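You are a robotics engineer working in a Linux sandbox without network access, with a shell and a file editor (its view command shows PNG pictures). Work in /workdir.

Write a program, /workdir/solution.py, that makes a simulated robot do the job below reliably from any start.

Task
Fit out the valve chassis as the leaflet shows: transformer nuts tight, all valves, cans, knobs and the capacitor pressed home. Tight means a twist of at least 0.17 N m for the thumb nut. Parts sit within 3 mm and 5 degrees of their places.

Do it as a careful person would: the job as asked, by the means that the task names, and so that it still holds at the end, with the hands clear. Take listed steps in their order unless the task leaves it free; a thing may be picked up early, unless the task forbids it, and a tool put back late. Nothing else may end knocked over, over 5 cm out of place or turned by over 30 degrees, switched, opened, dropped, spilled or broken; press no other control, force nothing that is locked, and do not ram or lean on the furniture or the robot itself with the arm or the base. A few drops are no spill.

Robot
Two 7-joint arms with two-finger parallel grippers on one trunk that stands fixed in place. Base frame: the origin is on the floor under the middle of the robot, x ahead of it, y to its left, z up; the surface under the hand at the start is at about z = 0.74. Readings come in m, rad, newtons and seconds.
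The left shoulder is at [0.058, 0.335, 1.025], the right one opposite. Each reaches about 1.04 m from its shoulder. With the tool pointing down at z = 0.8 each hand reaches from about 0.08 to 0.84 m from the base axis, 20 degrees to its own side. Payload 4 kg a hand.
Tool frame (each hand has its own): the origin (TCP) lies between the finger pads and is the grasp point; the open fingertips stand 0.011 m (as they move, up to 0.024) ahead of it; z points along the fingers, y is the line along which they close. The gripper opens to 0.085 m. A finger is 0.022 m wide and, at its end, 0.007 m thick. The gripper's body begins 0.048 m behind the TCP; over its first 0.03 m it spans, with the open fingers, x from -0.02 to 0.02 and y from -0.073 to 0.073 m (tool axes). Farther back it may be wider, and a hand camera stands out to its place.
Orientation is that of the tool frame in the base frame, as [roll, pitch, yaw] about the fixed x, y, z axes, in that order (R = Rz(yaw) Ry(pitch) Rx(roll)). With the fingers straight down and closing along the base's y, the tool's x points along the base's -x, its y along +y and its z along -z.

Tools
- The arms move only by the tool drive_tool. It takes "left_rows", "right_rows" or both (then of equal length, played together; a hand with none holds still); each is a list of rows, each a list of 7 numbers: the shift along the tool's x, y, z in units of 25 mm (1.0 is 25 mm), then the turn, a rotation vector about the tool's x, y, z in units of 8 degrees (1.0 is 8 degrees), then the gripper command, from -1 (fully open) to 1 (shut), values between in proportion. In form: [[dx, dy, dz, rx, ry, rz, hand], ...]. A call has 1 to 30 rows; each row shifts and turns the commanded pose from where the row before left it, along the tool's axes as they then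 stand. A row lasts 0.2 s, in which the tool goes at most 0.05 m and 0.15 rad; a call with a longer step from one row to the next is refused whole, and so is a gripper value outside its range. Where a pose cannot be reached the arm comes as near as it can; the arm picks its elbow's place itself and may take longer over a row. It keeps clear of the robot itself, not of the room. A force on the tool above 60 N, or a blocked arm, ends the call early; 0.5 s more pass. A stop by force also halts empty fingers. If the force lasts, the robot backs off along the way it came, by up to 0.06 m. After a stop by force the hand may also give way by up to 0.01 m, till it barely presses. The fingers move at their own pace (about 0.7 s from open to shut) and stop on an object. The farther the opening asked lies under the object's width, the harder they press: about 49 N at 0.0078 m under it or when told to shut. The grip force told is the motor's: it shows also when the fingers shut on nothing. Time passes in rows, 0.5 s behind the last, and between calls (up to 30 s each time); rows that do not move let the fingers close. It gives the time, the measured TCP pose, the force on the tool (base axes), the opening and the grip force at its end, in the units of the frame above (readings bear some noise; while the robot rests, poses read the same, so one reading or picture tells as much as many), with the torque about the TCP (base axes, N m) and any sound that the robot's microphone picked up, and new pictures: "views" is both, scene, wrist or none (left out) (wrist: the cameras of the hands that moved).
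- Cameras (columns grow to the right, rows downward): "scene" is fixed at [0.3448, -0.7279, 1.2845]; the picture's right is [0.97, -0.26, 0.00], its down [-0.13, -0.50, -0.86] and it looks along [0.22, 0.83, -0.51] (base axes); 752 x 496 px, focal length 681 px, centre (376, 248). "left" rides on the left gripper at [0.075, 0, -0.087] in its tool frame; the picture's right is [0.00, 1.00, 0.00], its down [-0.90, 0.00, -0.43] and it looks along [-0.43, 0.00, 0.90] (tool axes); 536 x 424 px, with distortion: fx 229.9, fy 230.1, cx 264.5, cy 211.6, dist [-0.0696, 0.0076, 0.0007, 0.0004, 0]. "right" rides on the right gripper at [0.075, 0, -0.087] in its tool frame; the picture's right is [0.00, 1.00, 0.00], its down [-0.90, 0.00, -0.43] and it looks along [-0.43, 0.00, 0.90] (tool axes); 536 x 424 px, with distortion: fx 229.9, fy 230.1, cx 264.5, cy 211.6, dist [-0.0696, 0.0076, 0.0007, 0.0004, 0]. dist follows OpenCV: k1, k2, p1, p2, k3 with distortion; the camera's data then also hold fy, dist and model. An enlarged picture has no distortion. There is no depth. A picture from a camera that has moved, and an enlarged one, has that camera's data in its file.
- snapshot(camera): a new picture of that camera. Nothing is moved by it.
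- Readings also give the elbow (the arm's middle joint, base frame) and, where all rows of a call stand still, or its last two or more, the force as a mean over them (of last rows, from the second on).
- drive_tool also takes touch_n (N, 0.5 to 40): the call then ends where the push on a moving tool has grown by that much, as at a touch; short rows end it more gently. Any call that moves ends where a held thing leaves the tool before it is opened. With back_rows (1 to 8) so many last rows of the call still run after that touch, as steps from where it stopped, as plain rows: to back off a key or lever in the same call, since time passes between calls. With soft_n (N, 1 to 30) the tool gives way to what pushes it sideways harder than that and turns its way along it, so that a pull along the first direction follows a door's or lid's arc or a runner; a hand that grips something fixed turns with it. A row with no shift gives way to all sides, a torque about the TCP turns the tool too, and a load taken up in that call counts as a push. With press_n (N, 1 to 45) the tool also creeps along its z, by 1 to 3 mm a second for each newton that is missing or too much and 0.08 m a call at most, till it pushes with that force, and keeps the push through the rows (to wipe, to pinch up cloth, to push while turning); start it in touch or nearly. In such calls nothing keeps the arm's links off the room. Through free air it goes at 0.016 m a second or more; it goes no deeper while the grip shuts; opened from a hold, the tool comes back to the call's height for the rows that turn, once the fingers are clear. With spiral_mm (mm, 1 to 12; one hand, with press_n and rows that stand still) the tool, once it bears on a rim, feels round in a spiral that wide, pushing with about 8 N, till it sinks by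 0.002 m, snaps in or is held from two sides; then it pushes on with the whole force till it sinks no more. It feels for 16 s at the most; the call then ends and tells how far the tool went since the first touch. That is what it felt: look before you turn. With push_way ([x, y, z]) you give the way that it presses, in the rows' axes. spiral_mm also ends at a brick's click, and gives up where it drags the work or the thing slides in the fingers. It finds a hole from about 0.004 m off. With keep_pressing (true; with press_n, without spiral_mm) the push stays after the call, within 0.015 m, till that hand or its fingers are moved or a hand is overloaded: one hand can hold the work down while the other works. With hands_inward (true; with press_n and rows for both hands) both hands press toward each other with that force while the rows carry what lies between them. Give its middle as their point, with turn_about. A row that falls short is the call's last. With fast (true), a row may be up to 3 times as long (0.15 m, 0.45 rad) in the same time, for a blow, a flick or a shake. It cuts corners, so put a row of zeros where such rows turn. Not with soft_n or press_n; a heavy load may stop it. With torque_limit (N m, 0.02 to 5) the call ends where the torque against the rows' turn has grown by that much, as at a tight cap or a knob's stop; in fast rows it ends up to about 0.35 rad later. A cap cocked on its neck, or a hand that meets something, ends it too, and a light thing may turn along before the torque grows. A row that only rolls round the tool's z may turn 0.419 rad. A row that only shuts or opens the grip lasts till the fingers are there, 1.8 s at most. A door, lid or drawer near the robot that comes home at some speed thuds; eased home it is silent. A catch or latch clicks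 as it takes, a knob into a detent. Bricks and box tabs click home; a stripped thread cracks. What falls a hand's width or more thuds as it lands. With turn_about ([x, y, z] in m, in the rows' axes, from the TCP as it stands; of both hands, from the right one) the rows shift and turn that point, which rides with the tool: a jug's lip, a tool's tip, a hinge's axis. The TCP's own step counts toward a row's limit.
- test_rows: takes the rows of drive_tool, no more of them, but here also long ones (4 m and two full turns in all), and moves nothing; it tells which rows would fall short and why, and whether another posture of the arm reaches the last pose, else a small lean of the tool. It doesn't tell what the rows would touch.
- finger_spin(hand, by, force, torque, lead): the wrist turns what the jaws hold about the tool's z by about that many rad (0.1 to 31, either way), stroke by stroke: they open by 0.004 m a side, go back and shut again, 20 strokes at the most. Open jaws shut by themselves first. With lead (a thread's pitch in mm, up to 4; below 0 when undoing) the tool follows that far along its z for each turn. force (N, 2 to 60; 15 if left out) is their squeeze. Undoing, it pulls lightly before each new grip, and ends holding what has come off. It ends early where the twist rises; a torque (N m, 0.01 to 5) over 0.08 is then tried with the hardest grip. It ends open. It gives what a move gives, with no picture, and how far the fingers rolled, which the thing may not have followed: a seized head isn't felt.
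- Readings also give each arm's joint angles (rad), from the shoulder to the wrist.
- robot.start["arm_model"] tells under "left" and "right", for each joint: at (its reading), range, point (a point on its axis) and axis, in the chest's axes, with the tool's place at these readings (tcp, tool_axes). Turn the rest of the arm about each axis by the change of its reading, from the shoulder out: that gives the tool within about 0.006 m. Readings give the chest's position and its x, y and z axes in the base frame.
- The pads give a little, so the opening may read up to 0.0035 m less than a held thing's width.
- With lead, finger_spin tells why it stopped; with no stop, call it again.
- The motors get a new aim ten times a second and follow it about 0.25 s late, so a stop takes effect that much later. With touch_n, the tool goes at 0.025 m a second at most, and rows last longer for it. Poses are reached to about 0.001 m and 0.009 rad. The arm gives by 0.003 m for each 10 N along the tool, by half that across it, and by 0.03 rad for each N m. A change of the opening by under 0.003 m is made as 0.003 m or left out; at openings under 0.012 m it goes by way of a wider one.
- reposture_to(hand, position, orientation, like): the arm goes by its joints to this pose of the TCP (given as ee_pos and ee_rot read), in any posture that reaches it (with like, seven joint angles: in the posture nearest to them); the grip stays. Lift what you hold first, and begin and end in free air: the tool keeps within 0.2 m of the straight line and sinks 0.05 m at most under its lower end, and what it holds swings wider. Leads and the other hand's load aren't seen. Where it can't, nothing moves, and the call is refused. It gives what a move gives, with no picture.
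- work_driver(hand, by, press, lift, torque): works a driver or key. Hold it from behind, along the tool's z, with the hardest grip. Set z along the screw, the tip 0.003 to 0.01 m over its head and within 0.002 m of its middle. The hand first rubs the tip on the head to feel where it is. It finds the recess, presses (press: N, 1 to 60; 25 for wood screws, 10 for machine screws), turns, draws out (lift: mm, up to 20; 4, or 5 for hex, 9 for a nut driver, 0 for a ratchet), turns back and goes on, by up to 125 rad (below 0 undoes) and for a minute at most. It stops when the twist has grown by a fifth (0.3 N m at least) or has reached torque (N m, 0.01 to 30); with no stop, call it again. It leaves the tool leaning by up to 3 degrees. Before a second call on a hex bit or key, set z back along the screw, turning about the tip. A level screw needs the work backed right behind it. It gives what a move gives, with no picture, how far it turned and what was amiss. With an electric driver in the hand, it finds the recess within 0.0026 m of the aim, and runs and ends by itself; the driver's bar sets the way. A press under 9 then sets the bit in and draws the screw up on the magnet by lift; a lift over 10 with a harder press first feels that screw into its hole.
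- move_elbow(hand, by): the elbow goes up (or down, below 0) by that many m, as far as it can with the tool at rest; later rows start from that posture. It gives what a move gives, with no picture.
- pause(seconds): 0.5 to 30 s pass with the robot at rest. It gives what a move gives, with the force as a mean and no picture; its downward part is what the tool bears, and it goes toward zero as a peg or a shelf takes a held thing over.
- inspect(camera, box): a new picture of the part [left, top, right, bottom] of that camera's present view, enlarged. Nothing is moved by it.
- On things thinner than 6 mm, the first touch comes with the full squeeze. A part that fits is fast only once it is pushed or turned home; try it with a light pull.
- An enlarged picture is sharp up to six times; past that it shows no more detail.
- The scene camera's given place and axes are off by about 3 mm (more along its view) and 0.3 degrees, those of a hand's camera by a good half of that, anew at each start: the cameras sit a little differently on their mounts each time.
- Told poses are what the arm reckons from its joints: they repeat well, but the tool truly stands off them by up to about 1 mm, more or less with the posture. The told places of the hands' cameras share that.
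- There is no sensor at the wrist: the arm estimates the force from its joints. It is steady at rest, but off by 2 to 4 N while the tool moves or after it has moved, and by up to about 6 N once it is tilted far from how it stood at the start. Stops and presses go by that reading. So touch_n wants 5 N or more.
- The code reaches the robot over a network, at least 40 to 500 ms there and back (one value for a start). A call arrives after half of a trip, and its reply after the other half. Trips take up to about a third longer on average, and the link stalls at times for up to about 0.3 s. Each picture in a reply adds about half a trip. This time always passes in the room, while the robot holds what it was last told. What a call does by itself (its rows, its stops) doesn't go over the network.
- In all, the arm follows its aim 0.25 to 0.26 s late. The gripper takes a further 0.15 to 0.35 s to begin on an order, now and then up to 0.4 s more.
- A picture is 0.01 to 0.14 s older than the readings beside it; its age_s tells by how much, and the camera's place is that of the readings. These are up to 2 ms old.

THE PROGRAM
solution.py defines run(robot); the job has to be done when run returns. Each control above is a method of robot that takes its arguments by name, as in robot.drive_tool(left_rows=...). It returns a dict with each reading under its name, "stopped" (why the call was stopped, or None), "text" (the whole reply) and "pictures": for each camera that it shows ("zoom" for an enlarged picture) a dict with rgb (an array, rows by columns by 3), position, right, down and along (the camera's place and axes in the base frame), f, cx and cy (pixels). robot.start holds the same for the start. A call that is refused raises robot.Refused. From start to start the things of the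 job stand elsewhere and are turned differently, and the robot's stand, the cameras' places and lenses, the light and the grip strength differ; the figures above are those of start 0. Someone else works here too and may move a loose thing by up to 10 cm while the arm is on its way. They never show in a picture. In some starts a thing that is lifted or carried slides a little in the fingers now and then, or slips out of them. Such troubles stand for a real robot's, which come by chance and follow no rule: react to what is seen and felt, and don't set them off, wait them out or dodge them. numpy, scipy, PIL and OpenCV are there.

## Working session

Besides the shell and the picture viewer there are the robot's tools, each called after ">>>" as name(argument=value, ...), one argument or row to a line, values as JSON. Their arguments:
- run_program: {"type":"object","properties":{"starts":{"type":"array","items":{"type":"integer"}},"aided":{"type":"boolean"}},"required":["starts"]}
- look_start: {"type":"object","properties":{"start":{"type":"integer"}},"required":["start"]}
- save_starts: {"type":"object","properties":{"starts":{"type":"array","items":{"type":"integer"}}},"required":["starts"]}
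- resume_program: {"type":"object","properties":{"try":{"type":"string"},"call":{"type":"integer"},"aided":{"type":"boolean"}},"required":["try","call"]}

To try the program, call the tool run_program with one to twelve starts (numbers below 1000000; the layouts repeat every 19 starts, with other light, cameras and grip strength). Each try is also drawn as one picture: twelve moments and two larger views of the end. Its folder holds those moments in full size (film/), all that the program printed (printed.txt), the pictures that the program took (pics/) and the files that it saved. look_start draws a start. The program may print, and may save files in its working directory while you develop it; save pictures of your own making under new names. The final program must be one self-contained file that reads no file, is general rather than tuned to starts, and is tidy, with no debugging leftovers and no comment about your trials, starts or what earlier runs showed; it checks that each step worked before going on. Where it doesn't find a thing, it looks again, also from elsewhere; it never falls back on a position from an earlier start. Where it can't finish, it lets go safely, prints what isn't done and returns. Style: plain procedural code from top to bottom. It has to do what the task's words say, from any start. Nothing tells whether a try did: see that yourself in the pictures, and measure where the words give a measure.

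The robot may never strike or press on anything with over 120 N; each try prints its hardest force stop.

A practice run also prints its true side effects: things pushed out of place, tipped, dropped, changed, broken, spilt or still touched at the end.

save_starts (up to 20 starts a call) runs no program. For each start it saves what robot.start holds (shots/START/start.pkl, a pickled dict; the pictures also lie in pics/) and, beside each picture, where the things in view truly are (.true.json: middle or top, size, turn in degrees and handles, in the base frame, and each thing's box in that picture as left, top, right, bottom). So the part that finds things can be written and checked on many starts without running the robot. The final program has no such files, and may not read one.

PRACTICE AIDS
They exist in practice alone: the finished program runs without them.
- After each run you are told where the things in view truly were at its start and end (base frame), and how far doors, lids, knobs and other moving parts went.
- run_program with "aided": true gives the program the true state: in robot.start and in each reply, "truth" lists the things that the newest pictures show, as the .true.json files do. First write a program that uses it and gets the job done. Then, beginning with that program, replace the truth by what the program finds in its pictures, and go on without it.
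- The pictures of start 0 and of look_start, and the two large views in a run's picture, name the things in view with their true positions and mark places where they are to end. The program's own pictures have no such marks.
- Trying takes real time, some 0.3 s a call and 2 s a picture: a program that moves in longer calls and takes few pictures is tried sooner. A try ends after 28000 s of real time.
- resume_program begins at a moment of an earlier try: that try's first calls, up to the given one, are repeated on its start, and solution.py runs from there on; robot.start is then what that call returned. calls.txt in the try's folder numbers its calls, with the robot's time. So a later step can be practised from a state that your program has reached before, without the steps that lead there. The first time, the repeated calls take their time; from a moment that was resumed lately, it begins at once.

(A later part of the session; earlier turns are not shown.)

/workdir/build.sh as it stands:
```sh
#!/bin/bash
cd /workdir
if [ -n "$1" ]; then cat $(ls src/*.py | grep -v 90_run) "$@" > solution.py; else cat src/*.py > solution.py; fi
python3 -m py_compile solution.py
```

>>> resume_program(
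  try="046_start428",
  call=323,
)

```text
start 428: the program ran to its end; ended at 1458 s after 219 calls; force stops 0; side effects: none; picture: runs/051_start428/film.png
truly, at the start (base frame, m): valve chassis middle [0.467, 0.119, 0.785], turned 49.0 degrees; mains transformer middle [0.67, 0.511, 0.758], turned 90.0 degrees; small valve middle [0.706, -0.346, 0.749], turned 91.0 degrees; small valve middle [0.709, -0.003, 0.749], turned 63.0 degrees; small valve middle [0.758, -0.303, 0.749], turned 65.0 degrees; tall valve middle [0.748, -0.185, 0.751], turned -133.0 degrees; tall valve middle [0.487, -0.267, 0.751], turned -146.0 degrees; tall valve middle [0.633, -0.373, 0.751], turned -163.0 degrees; large valve middle [0.842, -0.218, 0.755], turned 134.0 degrees; copper coil can middle [0.862, 0.419, 0.753], turned -27.0 degrees; copper coil can middle [0.689, 0.306, 0.753], turned 123.0 degrees; smoothing capacitor middle [0.478, 0.542, 0.755], turned 42.0 degrees; screening can middle [0.731, 0.153, 0.753], turned -75.0 degrees; screening can middle [0.471, -0.102, 0.753], turned 93.0 degrees; screening can middle [0.704, -0.249, 0.769], turned -97.0 degrees; control knob middle [0.716, 0.413, 0.749], turned -75.0 degrees
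truly, at the end (base frame, m): valve chassis middle [0.467, 0.119, 0.785], turned 49.0 degrees; mains transformer middle [0.377, 0.055, 0.804], turned 49.0 degrees; small valve middle [0.547, 0.209, 0.813], turned -76.0 degrees; small valve middle [0.494, 0.148, 0.813], turned -93.0 degrees; tall valve middle [0.473, 0.206, 0.824], turned -63.0 degrees; tall valve middle [0.506, 0.244, 0.824], turned -64.0 degrees; tall valve middle [0.44, 0.168, 0.824], turned -63.0 degrees; large valve middle [0.403, 0.124, 0.832], turned -93.0 degrees; copper coil can middle [0.52, 0.178, 0.816], turned 22.0 degrees; copper coil can middle [0.468, 0.118, 0.816], turned 130.0 degrees; smoothing capacitor middle [0.437, 0.002, 0.82], turned 129.0 degrees; screening can middle [0.547, 0.209, 0.816], turned 169.0 degrees; screening can middle [0.494, 0.148, 0.816], turned -116.0 degrees; screening can middle [0.442, 0.088, 0.816], turned -147.0 degrees; control knob middle [0.523, 0.097, 0.799], turned -90.0 degrees; control knob middle [0.575, 0.158, 0.799], turned 125.0 degrees
Setback: the coil can slipped out of the fingers.
```

>>> run_program(
  starts=[424,426,433,430,434],
  aided=true,
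)

```text
start 424: the program ran to its end; ended at 453 s after 237 calls; force stops 0; side effects: none; picture: runs/052_start424/film.png
truly, at the start (base frame, m): valve chassis middle [0.519, 0.024, 0.785], turned -3.0 degrees; mains transformer middle [0.846, 0.338, 0.758], turned 90.0 degrees; small valve middle [0.659, -0.169, 0.749], turned 101.0 degrees; small valve middle [0.477, -0.116, 0.749], turned -175.0 degrees; small valve middle [0.495, -0.217, 0.749], turned -42.0 degrees; tall valve middle [0.593, -0.461, 0.751], turned 32.0 degrees; tall valve middle [0.699, -0.427, 0.751], turned -139.0 degrees; tall valve middle [0.495, -0.27, 0.751], turned 145.0 degrees; large valve middle [0.769, -0.176, 0.755], turned 27.0 degrees; copper coil can middle [0.514, 0.315, 0.753], turned 88.0 degrees; copper coil can middle [0.485, 0.185, 0.753], turned 57.0 degrees; smoothing capacitor middle [0.371, 0.236, 0.755], turned -135.0 degrees; screening can middle [0.831, -0.334, 0.753], turned -48.0 degrees; screening can middle [0.717, -0.306, 0.753], turned 161.0 degrees; screening can middle [0.738, -0.08, 0.753], turned 157.0 degrees; control knob middle [0.769, 0.009, 0.749], turned -29.0 degrees
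truly, at the end (base frame, m): valve chassis middle [0.519, 0.023, 0.785], turned -3.0 degrees; mains transformer middle [0.846, 0.338, 0.758], turned 90.0 degrees; small valve middle [0.478, 0.024, 0.813], turned -101.0 degrees; small valve middle [0.558, 0.019, 0.813], turned -25.0 degrees; small valve middle [0.495, -0.217, 0.749], turned -42.0 degrees; tall valve middle [0.593, -0.461, 0.751], turned 32.0 degrees; tall valve middle [0.699, -0.427, 0.751], turned -139.0 degrees; tall valve middle [0.495, -0.27, 0.751], turned 145.0 degrees; large valve middle [0.769, -0.176, 0.755], turned 27.0 degrees; copper coil can middle [0.514, 0.315, 0.753], turned 88.0 degrees; copper coil can middle [0.485, 0.185, 0.753], turned 57.0 degrees; smoothing capacitor middle [0.371, 0.236, 0.755], turned -135.0 degrees; screening can middle [0.831, -0.334, 0.753], turned -48.0 degrees; screening can middle [0.478, 0.024, 0.816], turned -74.0 degrees; screening can middle [0.558, 0.019, 0.816], turned -128.0 degrees; control knob middle [0.769, 0.009, 0.749], turned -29.0 degrees
Setback: the small valve is no longer where it was.
Setback: test.
Setback: test.

start 426: the program ran to its end; ended at 930 s after 423 calls; force stops 0; side effects: none; picture: runs/052_start426/film.png
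truly, at the start (base frame, m): valve chassis middle [0.59, 0.0, 0.785], turned -90.0 degrees; mains transformer middle [0.708, 0.21, 0.758], turned -154.0 degrees; small valve middle [0.725, -0.153, 0.749], turned -34.0 degrees; small valve middle [0.751, -0.298, 0.749], turned -12.0 degrees; small valve middle [0.711, -0.328, 0.749], turned -38.0 degrees; tall valve middle [0.747, -0.429, 0.751], turned 155.0 degrees; tall valve middle [0.762, -0.04, 0.751], turned 8.0 degrees; tall valve middle [0.8, -0.269, 0.751], turned 161.0 degrees; large valve middle [0.373, -0.309, 0.755], turned -26.0 degrees; copper coil can middle [0.521, 0.204, 0.753], turned -29.0 degrees; copper coil can middle [0.517, 0.45, 0.753], turned 175.0 degrees; smoothing capacitor middle [0.716, 0.32, 0.755], turned -10.0 degrees; screening can middle [0.737, 0.051, 0.753], turned 93.0 degrees; screening can middle [0.747, -0.1, 0.753], turned -77.0 degrees; screening can middle [0.751, -0.353, 0.753], turned 10.0 degrees; control knob middle [0.752, 0.381, 0.749], turned -47.0 degrees
truly, at the end (base frame, m): valve chassis middle [0.59, 0.0, 0.785], turned -90.0 degrees; mains transformer middle [0.708, 0.21, 0.758], turned -154.0 degrees; small valve middle [0.588, 0.04, 0.813], turned -12.0 degrees; small valve middle [0.751, -0.298, 0.749], turned -12.0 degrees; small valve middle [0.588, -0.04, 0.813], turned -116.0 degrees; tall valve middle [0.747, -0.429, 0.751], turned 155.0 degrees; tall valve middle [0.762, -0.04, 0.751], turned 8.0 degrees; tall valve middle [0.8, -0.269, 0.751], turned 161.0 degrees; large valve middle [0.373, -0.309, 0.755], turned -26.0 degrees; copper coil can middle [0.521, 0.204, 0.753], turned -29.0 degrees; copper coil can middle [0.517, 0.45,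 0.753], turned 175.0 degrees; smoothing capacitor middle [0.716, 0.32, 0.755], turned -10.0 degrees; screening can middle [0.588, -0.04, 0.816], turned 148.0 degrees; screening can middle [0.588, 0.04, 0.816], turned -127.0 degrees; screening can middle [0.751, -0.353, 0.753], turned 10.0 degrees; control knob middle [0.716, 0.451, 0.749], turned -177.0 degrees
Setback: test.
Setback: the small valve does not snap in.
Setback: test.
Setback: the small valve does not snap in.
Setback: the small valve is no longer where it was.
Setback: test.
Setback: test.

start 433: the program ran to its end; ended at 461 s after 237 calls; force stops 0; side effects: none; picture: runs/052_start433/film.png
truly, at the start (base frame, m): valve chassis middle [0.593, 0.096, 0.785], turned -90.0 degrees; mains transformer middle [0.719, 0.457, 0.758], turned -85.0 degrees; small valve middle [0.497, -0.141, 0.749], turned 179.0 degrees; small valve middle [0.638, -0.397, 0.749], turned -157.0 degrees; small valve middle [0.675, -0.144, 0.749], turned 168.0 degrees; tall valve middle [0.513, -0.261, 0.751], turned 175.0 degrees; tall valve middle [0.733, -0.103, 0.751], turned -63.0 degrees; tall valve middle [0.705, -0.372, 0.751], turned -47.0 degrees; large valve middle [0.342, -0.091, 0.755], turned -170.0 degrees; copper coil can middle [0.464, 0.505, 0.753], turned 133.0 degrees; copper coil can middle [0.485, 0.3, 0.753], turned -4.0 degrees; smoothing capacitor middle [0.655, 0.328, 0.755], turned 117.0 degrees; screening can middle [0.914, -0.147, 0.753], turned 131.0 degrees; screening can middle [0.812, -0.152, 0.769], turned -114.0 degrees; screening can middle [0.778, -0.225, 0.753], turned 87.0 degrees; control knob middle [0.74, 0.229, 0.749], turned 18.0 degrees
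truly, at the end (base frame, m): valve chassis middle [0.593, 0.096, 0.785], turned -90.0 degrees; mains transformer middle [0.719, 0.457, 0.758], turned -85.0 degrees; small valve middle [0.591, -0.024, 0.813], turned 143.0 degrees; small valve middle [0.591, 0.136, 0.813], turned -82.0 degrees; small valve middle [0.675, -0.144, 0.749], turned 168.0 degrees; tall valve middle [0.513, -0.261, 0.751], turned 175.0 degrees; tall valve middle [0.733, -0.103, 0.751], turned -63.0 degrees; tall valve middle [0.705, -0.372, 0.751], turned -47.0 degrees; large valve middle [0.342, -0.091, 0.755], turned -170.0 degrees; copper coil can middle [0.464, 0.505, 0.753], turned 133.0 degrees; copper coil can middle [0.485, 0.3, 0.753], turned -4.0 degrees; smoothing capacitor middle [0.655, 0.328, 0.755], turned 117.0 degrees; screening can middle [0.914, -0.147, 0.753], turned 131.0 degrees; screening can middle [0.591, 0.136, 0.816], turned -78.0 degrees; screening can middle [0.591, -0.024, 0.816], turned -30.0 degrees; control knob middle [0.74, 0.229, 0.749], turned 18.0 degrees
Setback: test.
Setback: the jaws did not close on a screening can.
Setback: test.

start 430: the program ran to its end; ended at 445 s after 256 calls; force stops 0; side effects: none; picture: runs/052_start430/film.png
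truly, at the start (base frame, m): valve chassis middle [0.572, 0.131, 0.785], turned -177.0 degrees; mains transformer middle [0.788, 0.356, 0.758], turned 110.0 degrees; small valve middle [0.736, -0.289, 0.749], turned 76.0 degrees; small valve middle [0.554, -0.338, 0.749], turned 111.0 degrees; small valve middle [0.639, -0.394, 0.749], turned 68.0 degrees; tall valve middle [0.748, -0.158, 0.751], turned 88.0 degrees; tall valve middle [0.524, -0.056, 0.751], turned -135.0 degrees; tall valve middle [0.757, -0.231, 0.751], turned -101.0 degrees; large valve middle [0.735, -0.071, 0.755], turned 133.0 degrees; copper coil can middle [0.852, 0.515, 0.753], turned 22.0 degrees; copper coil can middle [0.883, 0.42, 0.753], turned 122.0 degrees; smoothing capacitor middle [0.469, 0.473, 0.755], turned -167.0 degrees; screening can middle [0.492, -0.156, 0.753], turned 68.0 degrees; screening can middle [0.797, -0.412, 0.753], turned 60.0 degrees; screening can middle [0.84, -0.277, 0.753], turned -81.0 degrees; control knob middle [0.696, 0.461, 0.749], turned 106.0 degrees
truly, at the end (base frame, m): valve chassis middle [0.572, 0.131, 0.785], turned -177.0 degrees; mains transformer middle [0.681, 0.112, 0.804], turned 3.0 degrees; small valve middle [0.532, 0.131, 0.813], turned -94.0 degrees; small valve middle [0.612, 0.136, 0.813], turned -49.0 degrees; small valve middle [0.639, -0.394, 0.749], turned 68.0 degrees; tall valve middle [0.748, -0.158, 0.751], turned 88.0 degrees; tall valve middle [0.524, -0.056, 0.751], turned -135.0 degrees; tall valve middle [0.757, -0.231, 0.751], turned -101.0 degrees; large valve middle [0.735, -0.071, 0.755], turned 133.0 degrees; copper coil can middle [0.852, 0.515, 0.753], turned 22.0 degrees; copper coil can middle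 [0.883, 0.42, 0.753], turned 122.0 degrees; smoothing capacitor middle [0.469, 0.473, 0.755], turned -167.0 degrees; screening can middle [0.532, 0.131, 0.816], turned -140.0 degrees; screening can middle [0.612, 0.135, 0.816], turned -140.0 degrees; screening can middle [0.84, -0.277, 0.753], turned -81.0 degrees; control knob middle [0.696, 0.461, 0.749], turned 106.0 degrees
Setback: the jaws did not close on a small valve.
Setback: test.
Setback: test.

start 434: the program ran to its end; ended at 432 s after 226 calls; force stops 0; side effects: none; picture: runs/052_start434/film.png
truly, at the start (base frame, m): valve chassis middle [0.478, 0.227, 0.785], turned 18.0 degrees; mains transformer middle [0.756, 0.637, 0.758], turned -86.0 degrees; small valve middle [0.739, 0.077, 0.749], turned 93.0 degrees; small valve middle [0.762, -0.24, 0.749], turned -153.0 degrees; small valve middle [0.721, -0.224, 0.749], turned 129.0 degrees; tall valve middle [0.503, -0.075, 0.751], turned 171.0 degrees; tall valve middle [0.767, -0.105, 0.751], turned -125.0 degrees; tall valve middle [0.696, 0.031, 0.751], turned 111.0 degrees; large valve middle [0.516, -0.274, 0.755], turned -134.0 degrees; copper coil can middle [0.677, 0.523, 0.753], turned -28.0 degrees; copper coil can middle [0.416, 0.577, 0.753], turned -128.0 degrees; smoothing capacitor middle [0.38, 0.453, 0.755], turned -32.0 degrees; screening can middle [0.792, -0.003, 0.753], turned -24.0 degrees; screening can middle [0.697, 0.146, 0.753], turned -60.0 degrees; screening can middle [0.71, -0.12, 0.753], turned 27.0 degrees; control knob middle [0.444, 0.381, 0.749], turned 173.0 degrees
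truly, at the end (base frame, m): valve chassis middle [0.478, 0.227, 0.785], turned 18.0 degrees; mains transformer middle [0.756, 0.637, 0.758], turned -86.0 degrees; small valve middle [0.44, 0.212, 0.813], turned 164.0 degrees; small valve middle [0.592, 0.262, 0.813], turned -80.0 degrees; small valve middle [0.721, -0.224, 0.749], turned 129.0 degrees; tall valve middle [0.503, -0.075, 0.751], turned 171.0 degrees; tall valve middle [0.767, -0.105, 0.751], turned -125.0 degrees; tall valve middle [0.696, 0.031, 0.751], turned 111.0 degrees; large valve middle [0.425, 0.265, 0.832], turned -80.0 degrees; copper coil can middle [0.677, 0.523, 0.753], turned -28.0 degrees; copper coil can middle [0.416, 0.577, 0.753], turned -128.0 degrees; smoothing capacitor middle [0.38, 0.453, 0.755], turned -32.0 degrees; screening can middle [0.792, -0.003, 0.753], turned -24.0 degrees; screening can middle [0.592, 0.262, 0.816], turned -97.0 degrees; screening can middle [0.44, 0.213, 0.816], turned -129.0 degrees; control knob middle [0.444, 0.381, 0.749], turned 173.0 degrees
Setback: test.
Setback: test.
```

```bash
cd /workdir; sed 's/J\[[^]]*\]//' runs/052_start426/log.txt | grep -B17 "does not snap" | cut -c1-215; python3 tmp/side.py 50 | head -2; grep -c "'pop'" runs/05[0-2]*/log.txt
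```

```text
84 193.8 pick drive 1  R [0.5838 0.0399 0.8626] F[-1.0, 0.3, 0.2] w0.0329 g0.1   
85 196.1 pick>feel_toward drive 7 {'touch_n': 10} R [0.5833 0.0406 0.827 ] F[-0.5, 0.9, 1.4] w0.0329 g0.0   
86 197.9 pick>close_on>set_grip drive 1  R [0.5833 0.0407 0.8277] F[-0.5, 1.1, 1.6] w0.0189 g46.1   
  picked right cost 2.4 way 0.0 aside False hold small valve [0.     0.     0.0154] ax[ 0.  0. -1.] fit -1.00 recv None
87 200.1 lift drive 6 {'touch_n': 9} R [0.5833 0.0406 0.8527] F[-0.3, 0.1, -1.2] w0.0189 g45.6   
88 202.0 approach>travel drive 5  R [0.5885 0.0397 0.8866] F[-1.3, 1.2, -0.9] w0.0189 g45.5   
89 approach>look PIC right
90 203.9 approach drive 1  R [0.5885 0.0397 0.8868] F[-1.4, 1.1, -0.8] w0.0189 g45.9   
  home [0.588  0.0391 0.8277] chassis [ 0.59   -0.0009  0.74  ] -89.99
91 205.0 press_home>press_home>lower drive 1  R [0.5887 0.0395 0.8477] F[-0.7, -0.5, -0.1] w0.0189 g45.9   
92 207.3 press_home>press_home>lower drive 7 {'touch_n': 6} R [0.5884 0.0392 0.8265] F[0.0, -0.8, 1.2] w0.0189 g45.3  STOP ommanded pose now lies on the row's line, as far along as the tool got {'stopped in row 7 (r
93 209.2 press_home>press_home>press>push drive 5 {'press_n': 29.898} R [0.5869 0.0389 0.8264] F[-0.6, -0.4, 28.2] w0.0189 g45.7   
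94 210.7 press_home>press_home>press>push drive 3 {'press_n': 8} R [0.5876 0.039  0.8263] F[-1.0, -0.6, 12.6] w0.0189 g46.0   
95 213.7 press_home>press_home>press_harder>press>push drive 10 {'press_n': 30.360000000000003} R [0.587  0.0387 0.8265] F[-0.8, 0.0, 32.4] w0.0189 g46.0   
96 215.2 press_home>press_home>press_harder>press>push drive 3 {'press_n': 8} R [0.5876 0.039  0.8263] F[-0.9, -0.6, 12.7] w0.0189 g45.6   
97 219.1 press_home>press_home>press_harder>press>push drive 15 {'press_n': 45} R [0.587  0.0392 0.8263] F[-7.2, -6.0, 47.2] w0.0189 g45.8   
98 220.7 press_home>press_home>press_harder>press>push drive 3 {'press_n': 8} R [0.5878 0.0393 0.8264] F[-2.1, -0.5, 14.9] w0.0189 g46.0   
!!! TROUBLE the small valve does not snap in
--
205 455.0 pick drive 1  L [ 0.5821 -0.0378  0.8634] F[-0.9, -0.5, 0.0] w0.0329 g0.1   
206 457.5 pick>feel_toward drive 8 {'touch_n': 10} L [ 0.5823 -0.0379  0.8279] F[-0.1, 0.0, 0.5] w0.0329 g0.0   
207 459.1 pick>close_on>set_grip drive 1  L [ 0.5821 -0.0384  0.8282] F[-0.5, -0.4, 0.7] w0.0189 g45.8   
  picked left cost 2.3 way 0.0 aside False hold small valve [0.     0.     0.0154] ax[ 0.  0. -1.] fit -1.00 recv None
208 461.2 lift drive 6 {'touch_n': 9} L [ 0.582  -0.0381  0.8536] F[-1.3, -0.4, -0.3] w0.0189 g46.3   
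209 463.5 approach>travel drive 3  L [ 0.5872 -0.0413  0.8955] F[-1.9, 0.2, -0.5] w0.0189 g45.6   
210 approach>look PIC left
211 465.2 approach drive 1  L [ 0.5877 -0.04    0.8951] F[-2.0, -0.1, -0.2] w0.0189 g45.8   
  home [ 0.5874 -0.04    0.8282] chassis [ 0.5895 -0.0001  0.74  ] -89.98
212 466.6 press_home>press_home>lower drive 2  L [ 0.5876 -0.0406  0.8469] F[-1.0, -0.5, 0.2] w0.0189 g45.5   
213 469.1 press_home>press_home>lower drive 7 {'touch_n': 6} L [ 0.588  -0.0405  0.8269] F[-1.5, -0.7, 0.4] w0.0189 g46.3  STOP ommanded pose now lies on the row's line, as far along as the tool got {'stopped in row
214 471.1 press_home>press_home>press>push drive 5 {'press_n': 30.558} L [ 0.5868 -0.0399  0.8268] F[-2.1, 0.4, 28.9] w0.0189 g45.2   
215 472.6 press_home>press_home>press>push drive 3 {'press_n': 8} L [ 0.5873 -0.0403  0.8269] F[-1.0, -0.5, 12.3] w0.0189 g45.5   
216 475.5 press_home>press_home>press_harder>press>push drive 10 {'press_n': 30.03} L [ 0.5868 -0.0399  0.8268] F[-2.1, 0.1, 32.8] w0.0189 g45.8   
217 477.0 press_home>press_home>press_harder>press>push drive 3 {'press_n': 8} L [ 0.5875 -0.0404  0.8267] F[-1.8, -0.2, 13.5] w0.0189 g45.3   
218 480.9 press_home>press_home>press_harder>press>push drive 15 {'press_n': 45} L [ 0.5873 -0.0403  0.8262] F[-9.4, 5.2, 47.1] w0.0189 g45.7   
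219 482.5 press_home>press_home>press_harder>press>push drive 3 {'press_n': 8} L [ 0.5879 -0.0408  0.8263] F[-1.8, 0.0, 13.9] w0.0189 g45.3   
!!! TROUBLE the small valve does not snap in
57
net drift pct [0.7 1.1 1.6 1.8 2.1 2.3]
runs/050_start424/log.txt:1
runs/050_start426/log.txt:0
runs/050_start428/log.txt:0
runs/050_start429/log.txt:2
runs/050_start430/log.txt:0
runs/050_start433/log.txt:0
runs/051_start428/log.txt:0
runs/052_start424/log.txt:2
runs/052_start426/log.txt:0
runs/052_start430/log.txt:0
runs/052_start433/log.txt:0
runs/052_start434/log.txt:1
```

```bash
cd /workdir && cat build.sh && ls runs | tail -20 && grep -n "'pop'" runs/05*/log.txt | cut -c1-260 | head -20
```

```text
#!/bin/bash
cd /workdir
if [ -n "$1" ]; then cat $(ls src/*.py | grep -v 90_run) "$@" > solution.py; else cat src/*.py > solution.py; fi
python3 -m py_compile solution.py
046_start432
046_start433
046_start434
046_start435
047_start428
048_start428
049_start428
050_start424
050_start426
050_start428
050_start429
050_start430
050_start433
051_start428
052_start424
052_start426
052_start430
052_start433
052_start434
x
runs/050_start424/log.txt:446:307 751.8 lift drive 6 {'touch_n': 9} R [0.4659 0.0385 0.8457] F[-1.3, -1.0, 0.4] w0.0256 g59.7 J[ 1.57  1.19  1.04  1.28 -0.18  1.19 -1.69] STOP ommanded pose now lies on the row's line, as far along as the tool got {'heard': 'po
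runs/050_start429/log.txt:237:156 300.2 lift drive 6 {'touch_n': 9} L [0.5586 0.1709 0.8646] F[-1.0, 0.9, 3.1] w0.0304 g61.4 J[ 0.46  0.68  0.27  1.5  -0.21  0.98  0.04] STOP ommanded pose now lies on the row's line, as far along as the tool got {'heard': 'pop
runs/050_start429/log.txt:325:216 409.4 lift drive 6 {'touch_n': 9} L [0.5858 0.1184 0.8539] F[-1.5, -1.2, 5.6] w0.0216 g61.2 J[ 0.56  0.79  0.34  1.34 -0.28  1.05  0.34] STOP ommanded pose now lies on the row's line, as far along as the tool got {'heard': 'po
runs/052_start424/log.txt:243:164 322.6 pick>close_on>set_grip drive 1  R [0.479  0.0228 0.8443] F[-2.1, 0.5, 0.4] w0.0253 g59.9 J[ 0.81  0.75  0.2   1.43 -0.17  0.97 -0.74]  {'heard': 'pop'}
runs/052_start424/log.txt:341:231 442.3 lift drive 6 {'touch_n': 9} L [0.558  0.0188 0.8452] F[0.1, 0.1, 0.9] w0.0253 g59.2 J[ 0.73  0.85  0.35  1.25 -0.29  1.1  -0.19] STOP ommanded pose now lies on the row's line, as far along as the tool got {'heard': 'pop'
runs/052_start434/log.txt:312:220 422.1 lift drive 6 {'touch_n': 9} L [0.5927 0.2615 0.8454] F[0.9, -0.2, 3.7] w0.0253 g55.2 J[ 0.24  0.74  0.2   1.46 -0.16  0.96  0.18] STOP ommanded pose now lies on the row's line, as far along as the tool got {'heard': 'pop
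```

```bash
cd /workdir && ./build.sh && wc -l solution.py && awk 'length>120' solution.py | wc -l && python3 -m pyflakes solution.py 2>&1 | head; grep -n "cfg.json\|open(\|pickle\|truth" solution.py | head; diff <(cat tmp/solution_run046.py) solution.py | head -250
```

```text
1885 solution.py
0
python3.13: No module named pyflakes
27c27
< ARM_STIFFNESS, PRESS_SLANT, GRIP_SHARE = 1500, 0.33, 0.66
---
> ARM_STIFFNESS, SIDE_STIFFNESS, PRESS_SLANT, GRIP_SHARE = 1500, 3000, 0.33, 0.66
865a866,869
> def at_its_place(job, kind, place):
>     return thing(kind, spot_on(job.chassis, *place), job.chassis.axes)
> 
> 
867c871,881
<     return [thing(kind, spot_on(job.chassis, *place), job.chassis.axes) for kind, place in job.fitted]
---
>     return [at_its_place(job, *step) for step in job.fitted]
> 
> 
> def next_due(job):
>     """The part that is to be fitted next, as it will stand."""
>     return at_its_place(job, *STEPS[len(job.fitted)])
> 
> 
> def stands_where_due(job, part):
>     due = next_due(job)
>     return part.kind == due.kind and part.axes[2, 2] > 0.5 and np.linalg.norm(part.centre - due.centre) < 0.006
930,931c944,947
<     core = a.centre + np.linspace(-0.33, 0.33, 7)[:, None] * SHAPES[a.kind].length * a.axes[:, 2]
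<     return clearance(core, solids_of(b)) < 0.5 * SHAPES[a.kind].radius
---
>     model = SHAPES[a.kind]
>     half = min(0.33 * model.length, model.length / 2 - 0.6 * model.radius)
>     core = a.centre + np.linspace(-half, half, 7)[:, None] * a.axes[:, 2]
>     return clearance(core, solids_of(b)) < 0.5 * model.radius
958a975,984
> def circle(radius):
>     return np.uint8(np.abs(np.hypot(*np.indices((2 * radius + 1,) * 2) - radius) - radius) < 0.6)
> 
> 
> def upper_face(view, can):
>     """The upper end of a standing can as if seen from straight above, and its shades."""
>     face = top_view(view, can.centre + UP * SHAPES[can.kind].length / 2, 0.0165, 2000).image
>     return face, cv2.blur(face @ np.float32([0.3, 0, 1]), (5, 5))
> 
> 
961c987
<     face = top_view(view, can.centre + UP * SHAPES[can.kind].length / 2, 0.0165, 2000).image
---
>     face, shade = upper_face(view, can)
964,966c990,999
<     shade = cv2.blur(face @ np.float32([0.3, 0, 1]), (5, 5))
<     ring = np.abs(np.hypot(*np.indices((23, 23)) - 11) - 11) < 0.6
<     return (cv2.erode(shade, np.uint8(ring)) - shade)[13:-13, 13:-13].max() > 0.3
---
>     return (cv2.erode(shade, circle(11)) - shade)[13:-13, 13:-13].max() > 0.3
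> 
> 
> def caps_its_valve(job, views, part):
>     """Whether a screening can stands over the valve that is next to get one: a pale ring on dark ground shows there."""
>     if part.kind != "screening can" or not stands_where_due(job, part):
>         return False
>     shade = upper_face(min(views, key=lambda view: awkwardness(view, part.centre + 0.03 * UP)), part)[1]
>     ground = np.maximum(shade, cv2.dilate(shade, circle(20)))
>     return (cv2.erode(shade, circle(11)) - ground)[13:-13, 13:-13].max() > 0.12
1060,1061c1093
<     caps_a_valve = part.kind == "screening can" and part.axes[2, 2] > 0.5
<     if any(overlap(part, other) and not (caps_a_valve and other.kind == "small valve") for other in fitted_parts(job)):
---
>     if any(overlap(part, other) for other in fitted_parts(job)):
1064c1096,1097
<     return merit(part) - 0.15 * times_missed(job, part) - 0.1 * on_chassis(job, part) - 0.25 * by_clutter
---
>     doubt = 0.15 * times_missed(job, part) + 0.1 * on_chassis(job, part) + 0.25 * by_clutter
>     return merit(part) - doubt + 0.15 * stands_where_due(job, part)
1076c1109,1111
<     """The loose parts: ever fainter spots are tried against each kind of which too few are found beyond doubt."""
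---
>     """The loose parts: ever fainter spots are tried against each kind of which too few are found beyond doubt.
> 
>     First it tries where parts were last seen, and whether the next one to be fitted was left at its place."""
1078c1113
<         return fixtures(job) + [other for other in found if other is not part]
---
>         return known + [other for other in found if other is not part]
1080,1081c1115,1119
<     wanted = {kind: SHAPES[kind].count - sum(fitted == kind for fitted, _ in job.fitted) for kind in PARTS}
<     found, tried = [], [refine(views_of(views, part, fixtures(job), 2, 700), part, 0.004, (3,)) for part in job.loose]
---
>     due = next_due(job)
>     capping = [due] if caps_its_valve(job, views, due) else []
>     known = fixtures(job) + capping
>     wanted = {kind: SHAPES[kind].count - sum(item.kind == kind for item in known) for kind in PARTS}
>     found, tried = [], [refine(views_of(views, part, known, 2, 700), part, 0.004, (3,)) for part in [*job.loose, due]]
1087,1088c1125,1126
<         for view, place in strange_spots(job, views, fixtures(job) + sure, faintest):
<             tried += candidates_at(job, views, view, place, missing, fixtures(job) + sure)
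---
>         for view, place in strange_spots(job, views, known + sure, faintest):
>             tried += candidates_at(job, views, view, place, missing, known + sure)
1097c1135
<     return found
---
>     return capping + found
1180a1219,1220
>     if caps_its_valve(job, [view], part):
>         return view
1630a1671,1678
> def release(job, hand):
>     """Let go of a part that was pressed. The sideways load that leaves the tool tells how far aside its aim lies."""
>     loaded = np.array(job.now[hand + "_force"])
>     let_go(job, hand, 0.008)
>     if job.give.any():
>         job.give[:2] = 0.7 * job.give[:2] - (loaded - job.now[hand + "_force"])[:2] / SIDE_STIFFNESS
> 
> 
1696c1744
<         return let_go(job, hand, 0.008)
---
>         return release(job, hand)
1699c1747
<         let_go(job, hand, 0.008)
---
>         release(job, hand)
1709c1757
<         let_go(job, hand, 0.008)
---
>         release(job, hand)
1725c1773
<             return let_go(job, hand, 0.008)
---
>             return release(job, hand)
1750c1798
<             let_go(job, hand, 0.008)
---
>             release(job, hand)
```

```bash
cd /workdir && cp solution.py tmp/solution_run053.py && rm -rf tmp/src_run053 && cp -r src tmp/src_run053
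python3 - <<'EOF'
import ast,re
src=open('/workdir/solution.py').read()
t=ast.parse(src)
names=[]
for n in t.body:
    if isinstance(n,ast.FunctionDef): names.append(n.name)
    elif isinstance(n,ast.Assign):
        for tg in n.targets:
            for x in ast.walk(tg):
                if isinstance(x,ast.Name): names.append(x.id)
    elif isinstance(n,(ast.Import,ast.ImportFrom)):
        for a in n.names: names.append(a.asname or a.name)
for n in names:
    if len(re.findall(r'\b'+re.escape(n)+r'\b',src))<2: print('unused',n)
print(len(names), 'names; duplicates:', [n for n in set(names) if names.count(n)>1])
EOF
```

```text
245 names; duplicates: []
```

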